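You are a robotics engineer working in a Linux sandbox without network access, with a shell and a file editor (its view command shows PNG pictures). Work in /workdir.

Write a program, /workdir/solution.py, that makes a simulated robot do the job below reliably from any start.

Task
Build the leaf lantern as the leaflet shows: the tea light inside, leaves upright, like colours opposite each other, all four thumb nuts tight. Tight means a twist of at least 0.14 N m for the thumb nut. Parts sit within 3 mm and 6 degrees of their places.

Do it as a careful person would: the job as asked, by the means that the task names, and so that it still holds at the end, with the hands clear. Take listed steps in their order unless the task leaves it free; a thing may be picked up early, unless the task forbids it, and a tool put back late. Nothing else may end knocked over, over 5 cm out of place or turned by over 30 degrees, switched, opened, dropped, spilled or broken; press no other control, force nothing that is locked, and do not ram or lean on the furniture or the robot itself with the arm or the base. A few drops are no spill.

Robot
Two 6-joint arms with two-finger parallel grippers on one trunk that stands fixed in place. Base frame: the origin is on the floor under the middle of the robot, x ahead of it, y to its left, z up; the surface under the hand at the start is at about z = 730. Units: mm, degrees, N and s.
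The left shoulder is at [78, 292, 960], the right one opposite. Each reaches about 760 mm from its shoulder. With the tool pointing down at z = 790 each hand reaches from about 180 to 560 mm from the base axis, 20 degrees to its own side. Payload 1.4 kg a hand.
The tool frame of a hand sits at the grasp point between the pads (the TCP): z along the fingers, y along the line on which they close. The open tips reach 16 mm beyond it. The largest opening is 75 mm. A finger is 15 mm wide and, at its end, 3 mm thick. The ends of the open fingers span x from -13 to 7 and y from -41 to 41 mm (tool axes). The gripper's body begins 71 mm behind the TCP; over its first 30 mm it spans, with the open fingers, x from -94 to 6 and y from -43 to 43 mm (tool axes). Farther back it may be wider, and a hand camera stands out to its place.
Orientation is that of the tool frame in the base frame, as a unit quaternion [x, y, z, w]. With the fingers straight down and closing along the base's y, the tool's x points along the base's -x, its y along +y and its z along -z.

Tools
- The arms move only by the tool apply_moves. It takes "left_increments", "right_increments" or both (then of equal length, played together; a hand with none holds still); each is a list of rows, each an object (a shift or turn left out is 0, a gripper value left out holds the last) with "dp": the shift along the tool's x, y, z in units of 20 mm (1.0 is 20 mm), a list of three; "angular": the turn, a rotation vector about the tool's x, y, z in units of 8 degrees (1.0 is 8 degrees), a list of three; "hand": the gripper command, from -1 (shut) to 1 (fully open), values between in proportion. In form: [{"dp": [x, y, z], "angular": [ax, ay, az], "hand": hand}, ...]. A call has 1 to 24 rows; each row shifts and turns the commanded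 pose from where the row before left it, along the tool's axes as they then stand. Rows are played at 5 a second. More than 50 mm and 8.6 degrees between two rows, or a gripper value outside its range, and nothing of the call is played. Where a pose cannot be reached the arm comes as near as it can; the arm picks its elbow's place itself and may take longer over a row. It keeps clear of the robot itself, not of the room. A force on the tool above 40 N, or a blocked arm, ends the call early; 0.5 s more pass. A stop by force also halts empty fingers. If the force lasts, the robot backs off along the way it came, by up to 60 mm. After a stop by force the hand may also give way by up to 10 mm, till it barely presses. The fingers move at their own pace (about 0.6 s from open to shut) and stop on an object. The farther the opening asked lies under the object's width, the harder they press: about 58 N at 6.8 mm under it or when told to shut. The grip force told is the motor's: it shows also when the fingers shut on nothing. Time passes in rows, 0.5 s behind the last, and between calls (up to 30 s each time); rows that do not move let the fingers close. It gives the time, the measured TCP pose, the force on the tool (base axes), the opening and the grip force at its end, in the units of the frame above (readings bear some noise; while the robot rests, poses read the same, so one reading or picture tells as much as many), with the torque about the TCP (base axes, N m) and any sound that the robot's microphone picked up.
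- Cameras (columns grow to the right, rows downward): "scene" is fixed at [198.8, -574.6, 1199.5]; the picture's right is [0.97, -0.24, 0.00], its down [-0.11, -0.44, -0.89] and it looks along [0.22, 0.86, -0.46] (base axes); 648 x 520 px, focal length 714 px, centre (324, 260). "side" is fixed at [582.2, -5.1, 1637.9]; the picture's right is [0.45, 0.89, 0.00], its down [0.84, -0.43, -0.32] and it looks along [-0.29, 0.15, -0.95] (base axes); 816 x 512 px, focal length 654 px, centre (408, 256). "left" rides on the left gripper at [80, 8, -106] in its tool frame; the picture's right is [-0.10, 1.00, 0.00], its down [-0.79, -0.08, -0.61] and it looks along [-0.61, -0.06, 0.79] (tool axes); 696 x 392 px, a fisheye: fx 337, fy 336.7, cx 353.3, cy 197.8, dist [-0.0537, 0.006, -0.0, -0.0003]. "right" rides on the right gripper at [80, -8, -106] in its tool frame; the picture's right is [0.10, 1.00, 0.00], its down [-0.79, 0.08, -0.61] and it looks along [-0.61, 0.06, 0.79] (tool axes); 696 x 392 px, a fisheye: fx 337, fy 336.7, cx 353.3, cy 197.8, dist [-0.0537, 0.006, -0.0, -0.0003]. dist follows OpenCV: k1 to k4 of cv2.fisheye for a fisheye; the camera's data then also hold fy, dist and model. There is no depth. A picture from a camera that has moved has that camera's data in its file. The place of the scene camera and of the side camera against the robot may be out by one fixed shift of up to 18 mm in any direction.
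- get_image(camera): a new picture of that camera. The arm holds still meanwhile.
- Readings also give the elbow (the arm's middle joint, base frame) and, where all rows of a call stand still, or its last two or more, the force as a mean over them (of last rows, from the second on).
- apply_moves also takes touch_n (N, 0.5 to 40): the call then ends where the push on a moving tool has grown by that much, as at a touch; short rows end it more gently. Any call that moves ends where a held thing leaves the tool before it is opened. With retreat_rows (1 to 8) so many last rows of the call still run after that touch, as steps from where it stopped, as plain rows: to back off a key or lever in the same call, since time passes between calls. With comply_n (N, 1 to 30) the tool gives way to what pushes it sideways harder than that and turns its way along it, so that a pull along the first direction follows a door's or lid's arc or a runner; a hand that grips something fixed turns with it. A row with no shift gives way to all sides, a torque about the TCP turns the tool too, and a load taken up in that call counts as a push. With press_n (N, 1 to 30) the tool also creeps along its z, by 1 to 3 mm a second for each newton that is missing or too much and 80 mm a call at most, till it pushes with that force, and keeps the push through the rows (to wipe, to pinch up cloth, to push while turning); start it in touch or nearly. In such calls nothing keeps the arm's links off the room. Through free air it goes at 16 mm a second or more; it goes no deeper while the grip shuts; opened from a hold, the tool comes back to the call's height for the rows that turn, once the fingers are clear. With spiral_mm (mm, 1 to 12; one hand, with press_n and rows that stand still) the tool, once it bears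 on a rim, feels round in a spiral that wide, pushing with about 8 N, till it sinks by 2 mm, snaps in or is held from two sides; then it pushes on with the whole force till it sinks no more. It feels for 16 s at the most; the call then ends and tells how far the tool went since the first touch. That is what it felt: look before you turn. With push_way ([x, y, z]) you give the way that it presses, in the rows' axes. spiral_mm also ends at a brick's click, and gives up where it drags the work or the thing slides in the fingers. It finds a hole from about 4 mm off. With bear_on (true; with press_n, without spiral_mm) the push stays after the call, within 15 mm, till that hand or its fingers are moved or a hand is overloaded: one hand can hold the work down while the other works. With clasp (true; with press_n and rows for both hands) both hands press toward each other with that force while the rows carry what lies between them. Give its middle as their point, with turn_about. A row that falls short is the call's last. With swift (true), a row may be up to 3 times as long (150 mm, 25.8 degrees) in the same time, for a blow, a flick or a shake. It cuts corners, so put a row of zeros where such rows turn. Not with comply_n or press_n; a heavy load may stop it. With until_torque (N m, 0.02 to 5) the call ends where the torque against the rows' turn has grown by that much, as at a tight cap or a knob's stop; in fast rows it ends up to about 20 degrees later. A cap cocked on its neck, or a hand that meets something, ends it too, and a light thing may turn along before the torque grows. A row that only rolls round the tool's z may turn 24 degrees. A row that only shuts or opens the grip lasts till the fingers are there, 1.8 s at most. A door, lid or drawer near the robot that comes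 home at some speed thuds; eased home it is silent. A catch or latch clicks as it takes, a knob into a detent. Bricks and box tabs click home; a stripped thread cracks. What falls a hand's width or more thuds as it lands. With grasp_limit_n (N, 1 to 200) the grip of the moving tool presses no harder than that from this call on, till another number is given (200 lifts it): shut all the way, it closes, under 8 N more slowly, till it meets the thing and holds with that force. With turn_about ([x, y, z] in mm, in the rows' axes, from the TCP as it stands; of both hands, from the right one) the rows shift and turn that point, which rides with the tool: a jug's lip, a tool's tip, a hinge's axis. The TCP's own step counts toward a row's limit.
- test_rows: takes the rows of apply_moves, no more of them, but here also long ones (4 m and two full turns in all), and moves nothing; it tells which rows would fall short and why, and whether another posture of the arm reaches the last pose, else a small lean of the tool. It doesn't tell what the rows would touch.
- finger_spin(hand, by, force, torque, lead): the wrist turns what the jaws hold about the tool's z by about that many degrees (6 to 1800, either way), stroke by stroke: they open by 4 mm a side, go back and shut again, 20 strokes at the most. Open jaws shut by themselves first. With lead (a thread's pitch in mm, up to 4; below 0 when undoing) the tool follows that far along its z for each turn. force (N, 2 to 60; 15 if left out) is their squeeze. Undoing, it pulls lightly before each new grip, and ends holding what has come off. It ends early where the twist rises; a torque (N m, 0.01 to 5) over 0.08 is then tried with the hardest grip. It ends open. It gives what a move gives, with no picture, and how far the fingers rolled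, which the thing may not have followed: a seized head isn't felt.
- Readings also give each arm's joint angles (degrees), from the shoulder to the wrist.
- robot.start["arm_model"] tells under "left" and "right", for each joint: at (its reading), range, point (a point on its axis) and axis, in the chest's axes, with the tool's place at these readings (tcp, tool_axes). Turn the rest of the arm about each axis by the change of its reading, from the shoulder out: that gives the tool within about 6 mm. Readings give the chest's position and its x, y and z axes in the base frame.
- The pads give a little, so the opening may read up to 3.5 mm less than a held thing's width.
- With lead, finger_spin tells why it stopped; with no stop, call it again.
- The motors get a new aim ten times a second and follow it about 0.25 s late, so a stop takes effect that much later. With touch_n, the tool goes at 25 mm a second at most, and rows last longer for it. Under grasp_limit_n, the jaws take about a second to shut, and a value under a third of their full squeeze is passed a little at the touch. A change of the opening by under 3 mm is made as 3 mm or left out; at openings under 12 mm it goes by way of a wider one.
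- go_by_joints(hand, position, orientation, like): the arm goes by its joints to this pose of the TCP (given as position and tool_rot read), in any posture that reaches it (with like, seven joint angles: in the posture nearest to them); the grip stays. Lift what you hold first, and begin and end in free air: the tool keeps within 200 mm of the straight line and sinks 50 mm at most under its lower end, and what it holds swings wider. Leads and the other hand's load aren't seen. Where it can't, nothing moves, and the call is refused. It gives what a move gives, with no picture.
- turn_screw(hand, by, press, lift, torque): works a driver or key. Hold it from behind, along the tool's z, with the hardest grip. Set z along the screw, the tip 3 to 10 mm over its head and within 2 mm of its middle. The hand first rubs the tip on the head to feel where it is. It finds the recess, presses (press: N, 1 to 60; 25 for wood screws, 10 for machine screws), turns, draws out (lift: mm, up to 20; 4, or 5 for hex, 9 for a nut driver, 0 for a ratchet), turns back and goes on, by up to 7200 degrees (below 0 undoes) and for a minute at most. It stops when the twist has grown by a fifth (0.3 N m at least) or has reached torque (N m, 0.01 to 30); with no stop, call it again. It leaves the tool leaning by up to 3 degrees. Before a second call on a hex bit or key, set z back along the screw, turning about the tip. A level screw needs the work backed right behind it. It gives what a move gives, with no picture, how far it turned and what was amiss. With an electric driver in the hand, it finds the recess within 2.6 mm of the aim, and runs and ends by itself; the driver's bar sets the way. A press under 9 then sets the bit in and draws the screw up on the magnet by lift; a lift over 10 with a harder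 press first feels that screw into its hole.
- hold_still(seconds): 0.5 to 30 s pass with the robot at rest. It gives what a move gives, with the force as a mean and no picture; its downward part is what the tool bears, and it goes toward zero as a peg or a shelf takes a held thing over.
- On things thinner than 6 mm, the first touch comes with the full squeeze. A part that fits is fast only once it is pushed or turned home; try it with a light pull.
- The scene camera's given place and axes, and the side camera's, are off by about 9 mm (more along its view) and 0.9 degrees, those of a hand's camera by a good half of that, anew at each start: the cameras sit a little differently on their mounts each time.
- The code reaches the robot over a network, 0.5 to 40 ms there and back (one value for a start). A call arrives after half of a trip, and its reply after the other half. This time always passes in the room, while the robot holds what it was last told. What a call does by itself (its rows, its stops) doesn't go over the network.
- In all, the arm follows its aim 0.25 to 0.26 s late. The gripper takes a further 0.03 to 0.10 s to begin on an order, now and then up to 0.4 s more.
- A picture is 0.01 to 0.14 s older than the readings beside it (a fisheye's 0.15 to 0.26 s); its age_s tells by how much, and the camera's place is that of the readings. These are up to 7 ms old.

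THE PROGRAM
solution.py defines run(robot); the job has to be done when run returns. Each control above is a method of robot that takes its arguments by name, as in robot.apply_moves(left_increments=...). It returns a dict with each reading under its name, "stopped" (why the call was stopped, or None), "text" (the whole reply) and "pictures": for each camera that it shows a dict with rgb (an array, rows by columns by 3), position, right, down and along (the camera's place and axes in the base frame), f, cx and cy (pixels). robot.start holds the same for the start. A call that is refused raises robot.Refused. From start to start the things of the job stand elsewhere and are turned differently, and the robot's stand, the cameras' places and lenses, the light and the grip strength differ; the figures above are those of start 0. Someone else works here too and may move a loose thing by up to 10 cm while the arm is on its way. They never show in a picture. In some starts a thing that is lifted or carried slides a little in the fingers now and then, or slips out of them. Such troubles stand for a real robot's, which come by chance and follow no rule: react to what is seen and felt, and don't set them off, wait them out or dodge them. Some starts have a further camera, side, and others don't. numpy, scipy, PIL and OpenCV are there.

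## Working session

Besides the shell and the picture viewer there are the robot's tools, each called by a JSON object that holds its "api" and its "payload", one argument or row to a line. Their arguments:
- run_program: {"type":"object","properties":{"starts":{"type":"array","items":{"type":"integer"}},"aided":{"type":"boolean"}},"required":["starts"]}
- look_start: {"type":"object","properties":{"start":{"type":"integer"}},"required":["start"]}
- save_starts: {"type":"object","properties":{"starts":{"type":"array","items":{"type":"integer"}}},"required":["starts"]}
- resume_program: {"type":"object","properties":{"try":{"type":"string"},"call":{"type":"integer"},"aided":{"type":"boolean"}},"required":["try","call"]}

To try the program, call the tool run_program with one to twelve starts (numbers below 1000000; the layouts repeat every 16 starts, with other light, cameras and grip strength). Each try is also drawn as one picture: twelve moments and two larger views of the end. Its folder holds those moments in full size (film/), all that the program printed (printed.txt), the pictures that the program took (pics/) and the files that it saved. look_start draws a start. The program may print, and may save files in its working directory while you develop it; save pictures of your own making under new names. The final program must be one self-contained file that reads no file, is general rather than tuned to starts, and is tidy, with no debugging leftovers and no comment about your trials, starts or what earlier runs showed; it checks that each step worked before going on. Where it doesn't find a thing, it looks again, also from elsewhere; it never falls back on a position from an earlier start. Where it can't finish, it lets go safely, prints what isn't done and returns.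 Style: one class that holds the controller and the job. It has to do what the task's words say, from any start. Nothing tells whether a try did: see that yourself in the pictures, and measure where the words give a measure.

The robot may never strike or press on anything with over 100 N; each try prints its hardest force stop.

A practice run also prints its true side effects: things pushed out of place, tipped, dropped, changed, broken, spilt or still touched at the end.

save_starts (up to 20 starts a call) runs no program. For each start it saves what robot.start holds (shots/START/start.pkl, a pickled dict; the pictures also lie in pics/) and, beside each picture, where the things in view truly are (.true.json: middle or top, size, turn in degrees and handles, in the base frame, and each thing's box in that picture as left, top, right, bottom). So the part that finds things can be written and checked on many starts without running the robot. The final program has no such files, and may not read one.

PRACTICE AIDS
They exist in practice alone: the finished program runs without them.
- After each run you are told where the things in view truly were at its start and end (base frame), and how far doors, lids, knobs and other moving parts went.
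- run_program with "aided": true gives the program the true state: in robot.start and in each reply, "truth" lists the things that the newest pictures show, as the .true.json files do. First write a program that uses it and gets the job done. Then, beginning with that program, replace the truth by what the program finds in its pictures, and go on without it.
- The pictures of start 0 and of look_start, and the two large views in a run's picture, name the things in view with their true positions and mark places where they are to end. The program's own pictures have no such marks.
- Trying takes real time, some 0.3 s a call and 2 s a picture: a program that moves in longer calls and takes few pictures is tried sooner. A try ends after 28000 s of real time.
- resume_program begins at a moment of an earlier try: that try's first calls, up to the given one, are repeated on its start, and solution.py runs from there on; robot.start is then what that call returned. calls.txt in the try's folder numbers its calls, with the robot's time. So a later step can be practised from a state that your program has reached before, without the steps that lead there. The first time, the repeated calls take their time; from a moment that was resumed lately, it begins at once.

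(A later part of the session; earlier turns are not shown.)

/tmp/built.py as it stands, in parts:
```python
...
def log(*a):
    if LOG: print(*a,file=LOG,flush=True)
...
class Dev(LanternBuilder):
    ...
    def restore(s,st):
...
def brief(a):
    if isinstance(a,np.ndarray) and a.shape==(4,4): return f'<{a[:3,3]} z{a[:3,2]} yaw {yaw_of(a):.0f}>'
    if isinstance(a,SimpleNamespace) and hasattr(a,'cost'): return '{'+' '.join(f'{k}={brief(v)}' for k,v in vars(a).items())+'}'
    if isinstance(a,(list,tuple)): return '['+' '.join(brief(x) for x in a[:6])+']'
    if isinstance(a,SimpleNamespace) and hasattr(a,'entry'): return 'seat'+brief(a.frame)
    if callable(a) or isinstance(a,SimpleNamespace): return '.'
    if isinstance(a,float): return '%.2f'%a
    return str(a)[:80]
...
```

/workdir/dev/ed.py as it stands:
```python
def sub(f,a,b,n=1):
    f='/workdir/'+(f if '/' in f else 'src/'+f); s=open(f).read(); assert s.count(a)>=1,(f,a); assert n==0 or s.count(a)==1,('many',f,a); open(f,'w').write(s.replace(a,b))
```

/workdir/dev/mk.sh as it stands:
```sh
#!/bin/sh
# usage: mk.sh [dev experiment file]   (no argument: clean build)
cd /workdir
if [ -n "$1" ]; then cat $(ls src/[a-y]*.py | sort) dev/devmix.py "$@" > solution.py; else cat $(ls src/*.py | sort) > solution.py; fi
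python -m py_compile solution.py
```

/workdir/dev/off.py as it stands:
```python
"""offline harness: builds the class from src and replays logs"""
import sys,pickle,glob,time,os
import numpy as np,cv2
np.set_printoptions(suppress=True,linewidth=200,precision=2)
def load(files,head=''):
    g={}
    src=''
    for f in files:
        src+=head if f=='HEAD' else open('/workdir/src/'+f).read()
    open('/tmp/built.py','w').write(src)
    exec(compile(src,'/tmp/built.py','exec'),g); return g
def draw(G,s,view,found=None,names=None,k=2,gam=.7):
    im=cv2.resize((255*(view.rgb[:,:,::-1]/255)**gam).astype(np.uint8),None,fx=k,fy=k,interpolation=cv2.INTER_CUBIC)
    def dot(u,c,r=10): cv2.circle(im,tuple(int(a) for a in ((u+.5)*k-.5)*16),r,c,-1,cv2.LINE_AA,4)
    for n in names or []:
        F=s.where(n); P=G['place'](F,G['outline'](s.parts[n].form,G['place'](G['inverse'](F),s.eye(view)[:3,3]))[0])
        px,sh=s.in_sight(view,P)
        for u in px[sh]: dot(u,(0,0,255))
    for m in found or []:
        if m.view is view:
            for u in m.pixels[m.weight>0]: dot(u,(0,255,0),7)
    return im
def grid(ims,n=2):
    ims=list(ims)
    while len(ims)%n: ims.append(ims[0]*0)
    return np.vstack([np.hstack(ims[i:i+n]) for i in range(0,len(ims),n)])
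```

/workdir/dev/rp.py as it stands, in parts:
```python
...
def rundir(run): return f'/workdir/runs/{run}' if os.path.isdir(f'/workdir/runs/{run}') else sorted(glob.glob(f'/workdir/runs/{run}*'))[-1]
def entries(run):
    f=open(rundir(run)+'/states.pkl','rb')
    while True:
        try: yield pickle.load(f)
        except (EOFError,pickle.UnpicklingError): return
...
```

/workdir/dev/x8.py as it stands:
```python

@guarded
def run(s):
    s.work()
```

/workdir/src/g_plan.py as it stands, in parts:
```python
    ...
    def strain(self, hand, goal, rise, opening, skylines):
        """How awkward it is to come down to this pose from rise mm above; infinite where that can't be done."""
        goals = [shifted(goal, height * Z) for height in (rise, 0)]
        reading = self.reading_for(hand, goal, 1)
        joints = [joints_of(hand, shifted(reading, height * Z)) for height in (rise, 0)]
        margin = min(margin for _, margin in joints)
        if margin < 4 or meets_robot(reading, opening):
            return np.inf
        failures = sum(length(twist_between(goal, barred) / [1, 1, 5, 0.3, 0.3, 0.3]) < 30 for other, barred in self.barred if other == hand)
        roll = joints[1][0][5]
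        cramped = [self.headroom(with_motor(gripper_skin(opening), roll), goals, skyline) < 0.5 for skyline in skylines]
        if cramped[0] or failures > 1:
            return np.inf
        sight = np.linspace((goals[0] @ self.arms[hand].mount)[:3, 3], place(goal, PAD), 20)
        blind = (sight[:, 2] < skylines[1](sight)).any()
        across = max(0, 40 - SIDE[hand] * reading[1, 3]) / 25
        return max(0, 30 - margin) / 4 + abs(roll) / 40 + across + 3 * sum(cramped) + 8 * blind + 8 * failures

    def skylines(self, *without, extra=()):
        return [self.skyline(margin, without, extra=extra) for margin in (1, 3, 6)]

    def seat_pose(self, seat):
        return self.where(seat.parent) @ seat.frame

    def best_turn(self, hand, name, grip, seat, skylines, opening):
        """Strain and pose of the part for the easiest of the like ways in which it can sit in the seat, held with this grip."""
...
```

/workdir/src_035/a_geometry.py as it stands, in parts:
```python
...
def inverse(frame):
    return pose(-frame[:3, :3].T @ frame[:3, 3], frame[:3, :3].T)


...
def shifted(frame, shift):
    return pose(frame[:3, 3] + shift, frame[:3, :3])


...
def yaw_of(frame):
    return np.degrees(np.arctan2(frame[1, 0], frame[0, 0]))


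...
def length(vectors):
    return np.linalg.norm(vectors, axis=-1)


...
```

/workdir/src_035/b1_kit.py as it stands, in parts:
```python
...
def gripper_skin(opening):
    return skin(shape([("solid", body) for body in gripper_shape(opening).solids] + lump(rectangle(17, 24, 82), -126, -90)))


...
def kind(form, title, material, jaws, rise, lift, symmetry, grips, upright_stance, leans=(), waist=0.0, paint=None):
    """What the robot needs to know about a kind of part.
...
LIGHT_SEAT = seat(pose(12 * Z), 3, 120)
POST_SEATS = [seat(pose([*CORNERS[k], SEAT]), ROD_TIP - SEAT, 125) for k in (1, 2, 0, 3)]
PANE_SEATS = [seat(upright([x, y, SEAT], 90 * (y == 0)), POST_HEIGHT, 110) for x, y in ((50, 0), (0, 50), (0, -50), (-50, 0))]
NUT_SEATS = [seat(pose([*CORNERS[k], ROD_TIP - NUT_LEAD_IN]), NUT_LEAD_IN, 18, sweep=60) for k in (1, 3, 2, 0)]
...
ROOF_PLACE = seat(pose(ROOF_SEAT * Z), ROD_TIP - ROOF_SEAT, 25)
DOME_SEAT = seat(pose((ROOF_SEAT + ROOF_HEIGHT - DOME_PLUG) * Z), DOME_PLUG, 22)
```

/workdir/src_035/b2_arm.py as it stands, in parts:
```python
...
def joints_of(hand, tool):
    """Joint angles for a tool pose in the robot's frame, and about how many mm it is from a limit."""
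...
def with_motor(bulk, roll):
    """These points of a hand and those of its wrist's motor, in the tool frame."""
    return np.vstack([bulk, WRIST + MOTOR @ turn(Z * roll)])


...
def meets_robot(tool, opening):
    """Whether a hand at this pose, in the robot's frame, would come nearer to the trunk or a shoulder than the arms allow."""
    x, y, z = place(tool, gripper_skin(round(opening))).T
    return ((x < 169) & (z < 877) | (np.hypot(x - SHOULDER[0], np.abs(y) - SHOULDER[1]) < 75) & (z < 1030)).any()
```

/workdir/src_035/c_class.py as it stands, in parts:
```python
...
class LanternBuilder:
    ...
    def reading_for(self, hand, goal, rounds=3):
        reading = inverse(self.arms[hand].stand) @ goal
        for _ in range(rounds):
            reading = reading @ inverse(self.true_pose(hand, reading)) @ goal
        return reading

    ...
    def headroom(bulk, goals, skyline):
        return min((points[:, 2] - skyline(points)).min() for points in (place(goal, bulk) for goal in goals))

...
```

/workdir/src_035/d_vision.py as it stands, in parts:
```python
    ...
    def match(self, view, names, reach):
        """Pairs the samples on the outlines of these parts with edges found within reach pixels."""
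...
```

```bash
cd /workdir && sh dev/mk.sh dev/x8.py && cat dev/rp.py | head -40
```

```text
"""replay looks: rp.py RUN OUT n[,zoom[,name]] ..."""
from off import *
import types
def build():
    src=''.join(open(f).read() for f in sorted(glob.glob('/workdir/src/[a-y]*.py')))+open('/workdir/dev/devmix.py').read()
    open('/tmp/built.py','w').write(src); g={'__name__':'off'}; exec(compile(src,'/tmp/built.py','exec'),g); return g
G=build(); globals().update({k:v for k,v in G.items() if k[0]!='_' and k not in('log',)})
def rundir(run): return f'/workdir/runs/{run}' if os.path.isdir(f'/workdir/runs/{run}') else sorted(glob.glob(f'/workdir/runs/{run}*'))[-1]
def entries(run):
    f=open(rundir(run)+'/states.pkl','rb')
    while True:
        try: yield pickle.load(f)
        except (EOFError,pickle.UnpicklingError): return
def picfile(run,n):
    R=rundir(run); calls=[int(l.split()[0]) for l in open(R+'/calls.txt') if 'get_image' in l]
    pics=sorted([f for f in glob.glob(R+'/pics/*.png') if not os.path.basename(f).startswith('000_')],key=lambda f:int(os.path.basename(f).split('_')[0]))
    return dict(zip(calls[::-1],pics[::-1]))[n]
def revive(run,d):
    s=Dev.__new__(Dev); s.restore(d['state']); views=[]
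    for h,n,lens,*x in d.get('views',[]):
        v=s.develop(h,dict(lens,rgb=cv2.imread(picfile(run,n))[:,:,::-1])); v.n=n; views.append(v)
        if not h: v.eye=x[0]; v.inside=np.unpackbits(x[1])[:v.inside.size].reshape(v.inside.shape)>0
    return s,views
def crop(s,v,found,names,k,centre=None,size=(700,440),gam=.6):
    im=draw(G,s,v,found,names,k,gam)
    if centre is None: return im
    u=(project(v.lens,place(inverse(s.eye(v)),centre))+.5)*k
    return cv2.getRectSubPix(im,size,(float(u[0]),float(u[1])))
if __name__=='__main__':
    run=sys.argv[1]; ims=[]; E={}
    for d in entries(run):
        for v in d.get('views',[]):
            if v[0]: E[v[1]]=d
    for a in sys.argv[3:]:
        a=a.split(','); n=min(k for k in E if k>=int(a[0])); d=E[n]; s,views=revive(run,d)
        f=s.study(views,d['names'],d['reaches'],d['slack']); v=[v for v in views if v.n==n][0]
        k=float(a[1]) if len(a)>1 else 1
        c=place(s.where(a[2]),[0,0,float(a[3]) if len(a)>3 else 10]) if len(a)>2 else None
        im=crop(s,v,f if k>1.5 else None,[] if len(a)>4 else ['board']+d['names'],k,c)
        if c is None: im=cv2.resize(im,(700,440)) if k==1 else im
```

```bash
cd /workdir/dev && cat > q2.py <<'E'
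from rp import *
import re
seats=[LIGHT_SEAT,*POST_SEATS,*PANE_SEATS,*NUT_SEATS,ROOF_PLACE,DOME_SEAT]
for R in sorted(glob.glob('/workdir/runs/'+sys.argv[1]+'*')):
    run=os.path.basename(R); ev=[]; n=0
    for l in open(R+'/log.txt'):
        if l.startswith('  #'): n=int(l.split()[0][1:])
        m=re.match(r'>> insert (\w+) (\w+) seat<\[([^]]*)\]',l)
        if m: ev.append((n,m[1],m[2],np.array(m[3].split(),float)))
    out=[]
    for d in entries(run):
        if ev and d['tag']=='study' and d['n']>ev[0][0]+1:
            n,h,name,p=ev.pop(0); st=[x for x in seats if length(x.frame[:3,3]-p)<.2]
            s=Dev.__new__(Dev); s.restore(d['state']); s.barred=[]
            if not st or s.parts.get(name) is None or s.parts[name].parent!=h: continue
            c=s.best_turn(h,name,inverse(s.parts[name].local),st[0],s.skylines(name),s.parts[name].kind.release)[0]
            out.append('%s%.0f'%(name[:2],c))
    print(run,*out,flush=True)
E
timeout 550 python q2.py 034 & cd /workdir/dev; timeout 550 python q2.py 033; wait
```

```text
033_start64 li6 po12 po9 po12 po9 pa4 pa6 pa1 pa3 ro1 nu1 nu1 nu1 nu4 do2
034_start80 li3 po12 po9 po12 po9 pa4 pa5 pa1 pa3 ro1 nu1 nu1 nu1 nu3 do1
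033_start66 li4 po9 po10 po14 po10 pa1 pa4 pa1 pa2 ro3 nu1 nu2 nu2 nu1 do1
034_start81 liinf po14 po10 po14 po10 pa1 pa3 pa1 pa1 ro3 nu1 nu2 nu2 nu1 do0
033_start67 li6 po14 po12 po15 po10 pa2 pa3 pa1 pa1 ro4 nu1 nu2 nu3 nu2 do3
034_start84 li4 po9 po12 po14 po10 pa2 pa4 pa1 pa2 ro3 nu1 nu1 nu1 nu1 do1
033_start69 li3 po15 po10 po14 po10 pa1 pa3 pa1 pa1 ro3 nu1 nu2 nu2 nu6 do2
033_start70
034_start85 liinf po15 po10 po14 po10 pa1 pa3 pa1 pa1 ro3 nu1 nu2 nu2 nu6 do2
033_start71 li6 po12 po9 po12 po9 pa4 pa6 pa1 pa3 ro1 nu1 nu1 nu1 nu4 do0
034_start86 li4 po9 po10 po14 po10 pa2 pa4 pa1 pa1 ro3 nu1 nu1 nu3 nu2 nu1 do1
033_start72 li9 po15 po11 po15 po11 pa1 pa3 pa1 pa1 ro4 nu1 nu3 nu3 nu6 do3
034_start89 li3 po14 po10 po14 po11 pa2 pa3 pa1 pa1 ro4 nu1 nu3 nu2 nu7 do5
033_start73 liinf po16 po10 po14 po11 pa2 pa2 pa7 pa3 pa1 pa2 pa2 ro4 nu1 nu3 nu2 nu6 do5
033_start74 li4 po12 po9 po11 po9 pa8 pa4 pa6
034_start90 li4 po13 po9 po12 po9 pa4 pa6 pa1 pa4 ro1 nu1 nu1 nu1 nu3 do7
033_start75 li6 po9 po10 po15 po10 pa1 pa3 pa2 pa1 ro4 nu1 nu2 nu2 nu1 do0
034_start91 li3 po9 po10 po14 po10 pa1 pa4 pa1 pa3 ro4 nu1 nu2 nu4 nu1 do1
034_start92 li7 po14 po10 po14 po10 pa1 pa3 pa1
033_start76 li6 po14 po10 po14 po10 pa1 pa3 pa3 pa1 ro4 nu1 nu2 nu4 nu1 do0
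034_start93 li4 po9 po9 po14 po9 pa2 pa3 pa1 pa2 ro3 nu1 nu1 nu3 nu1 do1
033_start79 liinf po14 po9 po9 po9 po9 po11 po13 po9 pa2 pa4 pa1 pa2 ro2 nu1 nu1 nu3 nu5 do0
034_start94 li4 po9 po11 po16 po11 pa2 pa3 pa1 pa1 ro4 nu1 nu3 nu4 nu5 do3
034_start95 li5 po14 po10 po13 po9 pa2 pa4 pa2 pa6 ro3 nu1 nu1 nu1 nu1 do0
```

```bash
cd /workdir && for r in 034_start81 034_start85 033_start73 033_start79; do grep -m1 -B0 '<< plan light' runs/$r/log.txt | cut -c1-300; grep '<< plan light' runs/$r/log.txt | tail -1 | sed -E 's/.*cost=([0-9.]+).*goal=/\1 /' | cut -c1-300; grep -m1 -A2 '>> insert .* light' runs/$r/log.txt | cut -c1-140; done
```

```text
<< plan light {cost=6.59 name=light hand=right grip=<[-2.96  0.   22.67] z[ 0.42  0.   -0.91] yaw 180> end=<[55.11 -0.04 13.02] z[ 0. -0.  1.] yaw 30> goal=<[52.55 -1.52 35.69] z[ 0.37  0.21 -0.91] yaw -150>} 1.5s
6.59 <[52.55 -1.52 35.69] z[ 0.37  0.21 -0.91] yaw -150>} 0.7s
>> insert right light seat<[ 0.  0. 12.] z[0. 0. 1.] yaw 0>
>> travel right <[ 52.2    0.87 154.12] z[ 0.44 -0.01 -0.9 ] yaw -179>
  #45 apply_moves right 20 {} t 104.5 w 35.0 F [-1.7, -1.1, -0.7] T [0.01, -0.03, 0.02]  
<< plan light {cost=15 hand=None} 1.1s
6.35 <[-90.83 -61.07  34.86] z[ 0.38  0.2  -0.9 ] yaw -151>} 0.5s
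>> insert right light seat<[ 0.  0. 12.] z[0. 0. 1.] yaw 0>
>> travel right <[-92.08 -61.15 154.22] z[ 0.38  0.21 -0.9 ] yaw -151>
  #162 apply_moves right 10 {} t 218.2 w 34.7 F [0.2, -0.4, 0.0] T [0.01, 0.03, 0.04]  
<< plan light {cost=11.85 name=light hand=left grip=<[ 0.    2.96 22.67] z[-0.   -0.42 -0.91] yaw 90> end=<[55.07 -0.01 13.02] z[-0. -0.  1.] yaw -30> goal=<[52.5   1.47 35.69] z[ 0.37 -0.21 -0.91] yaw 150>} 2.7s
11.85 <[52.5   1.47 35.69] z[ 0.37 -0.21 -0.91] yaw 150>} 2.9s
>> insert left light seat<[ 0.  0. 12.] z[0. 0. 1.] yaw 0>
>> travel left <[ 54.77   3.22 163.75] z[ 0.01 -0.45 -0.89] yaw 90>
  #45 apply_moves left 10 {} t 102.9 w 34.8 F [1.5, 0.7, 0.5] T [0.0, 0.01, 0.01]  
<< plan light {cost=8.91 name=light hand=right grip=<[-3.03 -1.75 22.61] z[ 0.43  0.25 -0.87] yaw -150> end=<[55.09 -0.04 13.02] z[-0.  0.  1.] yaw 30> goal=<[52.06 -1.79 35.62] z[ 0.43  0.25 -0.87] yaw -150>} 2.0s
8.91 <[52.06 -1.79 35.62] z[ 0.43  0.25 -0.87] yaw -150>} 1.7s
>> insert right light seat<[ 0.  0. 12.] z[0. 0. 1.] yaw 0>
>> travel right <[ 52.16  -1.07 164.31] z[ 0.46  0.24 -0.85] yaw -148>
  #45 apply_moves right 12 {} t 100.0 w 35.0 F [-2.1, -1.1, -0.4] T [0.0, 0.0, -0.02]  
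```

```bash
cd /workdir/dev && cat > q3.py <<'E'
from rp import *
import re
for run in sys.argv[1:]:
    R=rundir(run); ev=[]; n=0
    for l in open(R+'/log.txt'):
        if l.startswith('  #'): n=int(l.split()[0][1:])
        m=re.match(r'>> insert (\w+) (light) seat<\[ *0. +0. +12',l)
        if m: ev.append((n,m[1],m[2]))
    for d in entries(run):
        if ev and d['tag']=='study' and d['n']>ev[0][0]+1:
            n,h,name=ev.pop(0)
            s=Dev.__new__(Dev); s.restore(d['state']); s.barred=[]
            g=inverse(s.parts[name].local); sk=s.skylines(name); print(run,h,brief(g))
            for spin in s.parts[name].kind.turns:
                goal=s.seat_pose(LIGHT_SEAT)@spin@g
                rd=s.reading_for(h,goal,1); J=[joints_of(h,shifted(rd,k*Z)) for k in (120,0)]
                m=min(x[1] for x in J)
                if m>-8: print('   yaw %.0f margin %.1f %.1f'%(yaw_of(goal),J[0][1],J[1][1]),'head',[round(s.headroom(with_motor(gripper_skin(41),J[1][0][5]),[goal],k),1) for k in sk])
            break
E
python q3.py 034_start81 034_start85 033_start73 033_start79 035_start113
```

```text
034_start81 right <[-4.05 -0.06 21.09] z[ 0.44 -0.01 -0.9 ] yaw -179>
   yaw -179 margin 43.4 72.6 head [np.float64(-11.1), np.float64(-17.5), np.float64(-31.9)]
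   yaw -164 margin 51.5 80.9 head [np.float64(-6.0), np.float64(-6.1), np.float64(-8.5)]
   yaw -149 margin 55.0 84.3 head [np.float64(0.3), np.float64(0.3), np.float64(-1.8)]
   yaw -134 margin 53.5 82.8 head [np.float64(-5.9), np.float64(-5.9), np.float64(-8.3)]
   yaw -119 margin 47.2 76.4 head [np.float64(0.3), np.float64(-2.1), np.float64(-4.5)]
   yaw -104 margin 36.3 65.4 head [np.float64(-5.0), np.float64(-5.1), np.float64(-8.2)]
   yaw -89 margin 21.7 50.3 head [np.float64(-11.1), np.float64(-17.5), np.float64(-31.9)]
   yaw -74 margin 4.4 32.4 head [np.float64(-6.0), np.float64(-6.1), np.float64(-8.5)]
   yaw 151 margin 15.3 43.8 head [np.float64(0.3), np.float64(-2.1), np.float64(-4.5)]
   yaw 166 margin 31.0 60.0 head [np.float64(-5.0), np.float64(-5.1), np.float64(-8.1)]
034_start85 right <[-2.31 -1.22 21.69] z[ 0.37  0.22 -0.9 ] yaw -150>
   yaw -151 margin 125.3 160.0 head [np.float64(0.3), np.float64(-0.6), np.float64(-3.0)]
   yaw -136 margin 124.7 159.3 head [np.float64(-4.5), np.float64(-6.8), np.float64(-6.8)]
   yaw -121 margin 119.5 154.0 head [np.float64(0.3), np.float64(0.3), np.float64(-5.8)]
   yaw -106 margin 110.0 144.2 head [np.float64(-5.9), np.float64(-8.3), np.float64(-8.3)]
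   yaw -91 margin 97.0 130.6 head [np.float64(-10.4), np.float64(-13.2), np.float64(-19.5)]
   yaw -76 margin 81.3 114.2 head [np.float64(-5.6), np.float64(-8.0), np.float64(-8.0)]
   yaw -61 margin 64.5 82.8 head [np.float64(0.3), np.float64(-0.7), np.float64(-5.6)]
   yaw -46 margin 17.2 17.2 head [np.float64(-4.4), np.float64(-6.7), np.float64(-6.7)]
   yaw 119 margin 22.3 22.3 head [np.float64(0.1), np.float64(-0.6), np.float64(-5.7)]
   yaw 134 margin 69.2 88.4 head [np.float64(-4.5), np.float64(-6.8), np.float64(-6.9)]
   yaw 149 margin 85.9 119.1 head [np.float64(0.2), np.float64(-0.5), np.float64(-2.9)]
   yaw 164 margin 100.9 134.9 head [np.float64(-5.9), np.float64(-8.4), np.float64(-8.4)]
   yaw 179 margin 113.1 147.5 head [np.float64(-10.7), np.float64(-13.2), np.float64(-19.4)]
   yaw -166 margin 121.4 156.0 head [np.float64(-5.6), np.float64(-8.1), np.float64(-8.1)]
033_start73 left <[-0.11  2.71 20.72] z[ 0.01 -0.45 -0.89] yaw 89>
   yaw 90 margin 93.3 127.2 head [np.float64(-3.9), np.float64(-18.5), np.float64(-32.6)]
   yaw 105 margin 108.3 143.0 head [np.float64(-4.7), np.float64(-4.7), np.float64(-9.0)]
   yaw 120 margin 119.5 154.6 head [np.float64(0.1), np.float64(-3.4), np.float64(-5.8)]
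   yaw 135 margin 126.0 161.3 head [np.float64(-7.2), np.float64(-7.3), np.float64(-9.7)]
   yaw 150 margin 127.5 162.9 head [np.float64(0.1), np.float64(0.1), np.float64(-3.1)]
   yaw 165 margin 124.0 159.3 head [np.float64(-5.4), np.float64(-5.4), np.float64(-8.3)]
   yaw 180 margin 115.7 150.7 head [np.float64(-10.6), np.float64(-18.5), np.float64(-25.0)]
   yaw -165 margin 103.0 137.5 head [np.float64(-4.7), np.float64(-4.7), np.float64(-9.0)]
   yaw -150 margin 86.9 120.6 head [np.float64(0.1), np.float64(-3.4), np.float64(-5.8)]
   yaw -135 margin 68.9 101.5 head [np.float64(-7.2), np.float64(-7.3), np.float64(-9.7)]
   yaw -120 margin 50.6 51.2 head [np.float64(0.1), np.float64(0.1), np.float64(-5.6)]
   yaw 60 margin 47.7 47.7 head [np.float64(0.1), np.float64(0.1), np.float64(-5.6)]
   yaw 75 margin 75.7 108.6 head [np.float64(-5.4), np.float64(-5.4), np.float64(-8.0)]
033_start79 right <[-3.82 -1.9  21.29] z[ 0.46  0.24 -0.85] yaw -148>
   yaw -148 margin 29.9 55.5 head [np.float64(0.3), np.float64(0.3), np.float64(-8.1)]
   yaw -133 margin 27.2 52.9 head [np.float64(-6.4), np.float64(-9.2), np.float64(-9.4)]
   yaw -118 margin 18.2 43.8 head [np.float64(0.3), np.float64(-9.0), np.float64(-12.5)]
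   yaw -103 margin 3.2 28.8 head [np.float64(-16.5), np.float64(-21.8), np.float64(-25.4)]
   yaw 167 margin 0.6 26.1 head [np.float64(-16.5), np.float64(-20.0), np.float64(-25.3)]
   yaw -178 margin 16.2 41.8 head [np.float64(-35.9), np.float64(-38.9), np.float64(-44.9)]
   yaw -163 margin 26.2 51.8 head [np.float64(-12.7), np.float64(-16.2), np.float64(-21.5)]
035_start113 right <[ 4.46 -2.2  20.87] z[-0.45  0.25 -0.86] yaw -30>
   yaw 135 margin 5.7 32.8 head [np.float64(-6.9), np.float64(-6.9), np.float64(-9.7)]
   yaw 150 margin 29.1 57.1 head [np.float64(0.3), np.float64(-8.7), np.float64(-12.2)]
   yaw 165 margin 49.4 78.0 head [np.float64(-15.6), np.float64(-19.2), np.float64(-24.4)]
   yaw 180 margin 64.8 93.6 head [np.float64(-35.4), np.float64(-38.4), np.float64(-44.4)]
   yaw -165 margin 74.3 103.2 head [np.float64(-14.4), np.float64(-18.0), np.float64(-23.3)]
   yaw -150 margin 77.5 106.4 head [np.float64(0.3), np.float64(-9.0), np.float64(-12.6)]
   yaw -135 margin 74.2 103.0 head [np.float64(-6.9), np.float64(-6.9), np.float64(-9.7)]
   yaw -120 margin 64.5 93.1 head [np.float64(0.3), np.float64(-8.7), np.float64(-12.2)]
   yaw -105 margin 49.0 77.3 head [np.float64(-15.6), np.float64(-20.9), np.float64(-24.4)]
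   yaw -90 margin 28.7 56.4 head [np.float64(-1.0), np.float64(-38.4), np.float64(-44.4)]
   yaw -75 margin 5.2 32.0 head [np.float64(-18.0), np.float64(-21.5), np.float64(-26.8)]
```

```bash
cd /workdir/dev && python - <<'E'
from ed import sub
sub('g_plan.py','''        """How awkward it is to come down to this pose from rise mm above; infinite where that can't be done."""
''','''        """How awkward it is to come down to this pose from rise mm above; infinite where that can't be done.

        An empty hand keeps some room in reserve, for the part may come to lie otherwise in the fingers than planned."""
''')
sub('g_plan.py','''        margin = min(margin for _, margin in joints)
        if margin < 4 or meets_robot(reading, opening):''','''        margin, reserve = min(margin for _, margin in joints), 0 if self.arms[hand].load else 2
        if margin < 2 + reserve or meets_robot(reading, opening):''')
sub('g_plan.py','''goals, skyline) < 0.5 for skyline in skylines]''','''goals, skyline) < reserve - 1.5 for skyline in skylines]''')
E
cd /workdir && sh dev/mk.sh dev/x8.py; cd dev; (timeout 550 python q2.py 034 & timeout 550 python q2.py 033; wait) | cut -c1-90
```

```text
034_start80 li3 po12 po9 po12 po9 pa4 pa5 pa1 pa3 ro1 nu1 nu1 nu1 nu3 do1
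033_start64 li6 po12 po9 po12 po9 pa4 pa6 pa1 pa3 ro1 nu1 nu1 nu1 nu4 do2
034_start81 li4 po14 po10 po14 po10 pa1 pa3 pa1 pa1 ro3 nu1 nu2 nu2 nu1 do0
033_start66 li4 po9 po10 po14 po10 pa1 pa4 pa1 pa2 ro3 nu1 nu2 nu2 nu1 do1
034_start84 li4 po9 po12 po14 po10 pa2 pa4 pa1 pa2 ro3 nu1 nu1 nu1 nu1 do1
033_start67 li6 po14 po12 po15 po10 pa2 pa3 pa1 pa1 ro4 nu1 nu2 nu3 nu2 do3
034_start85 li3 po15 po10 po14 po10 pa1 pa3 pa1 pa1 ro3 nu1 nu2 nu2 nu6 do2
033_start69 li3 po15 po10 po14 po10 pa1 pa3 pa1 pa1 ro3 nu1 nu2 nu2 nu6 do2
033_start70
034_start86 li4 po9 po10 po14 po10 pa2 pa4 pa1 pa1 ro3 nu1 nu1 nu3 nu2 nu1 do1
033_start71 li6 po12 po9 po12 po9 pa4 pa6 pa1 pa3 ro1 nu1 nu1 nu1 nu4 do0
034_start89 li1 po14 po10 po14 po11 pa2 pa3 pa1 pa1 ro4 nu1 nu3 nu2 nu7 do5
033_start72 li9 po15 po11 po15 po11 pa1 pa3 pa1 pa1 ro4 nu1 nu3 nu3 nu6 do3
034_start90 li4 po13 po9 po12 po9 pa4 pa6 pa1 pa4 ro1 nu1 nu1 nu1 nu3 do7
033_start73 li3 po16 po10 po14 po11 pa2 pa2 pa7 pa3 pa1 pa2 pa2 ro4 nu1 nu3 nu2 nu6 do5
033_start74 li4 po12 po9 po11 po9 pa8 pa4 pa6
034_start91 li3 po9 po10 po14 po10 pa1 pa4 pa1 pa3 ro4 nu1 nu2 nu4 nu1 do1
034_start92 li7 po14 po10 po14 po10 pa1 pa3 pa1
033_start75 li3 po9 po10 po15 po10 pa1 pa3 pa2 pa1 ro4 nu1 nu2 nu2 nu1 do0
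034_start93 li3 po9 po9 po14 po9 pa2 pa3 pa1 pa2 ro3 nu1 nu1 nu3 nu1 do1
033_start76 li6 po14 po10 po14 po10 pa1 pa3 pa3 pa1 ro4 nu1 nu2 nu4 nu1 do0
034_start94 li1 po9 po11 po16 po11 pa2 pa3 pa1 pa1 ro4 nu1 nu3 nu4 nu5 do3
033_start79 li3 po14 po9 po9 po9 po9 po11 po13 po9 pa2 pa4 pa1 pa2 ro2 nu1 nu1 nu3 nu5 do0
034_start95 li5 po14 po10 po13 po9 pa2 pa4 pa2 pa6 ro3 nu1 nu1 nu1 nu1 do0
```

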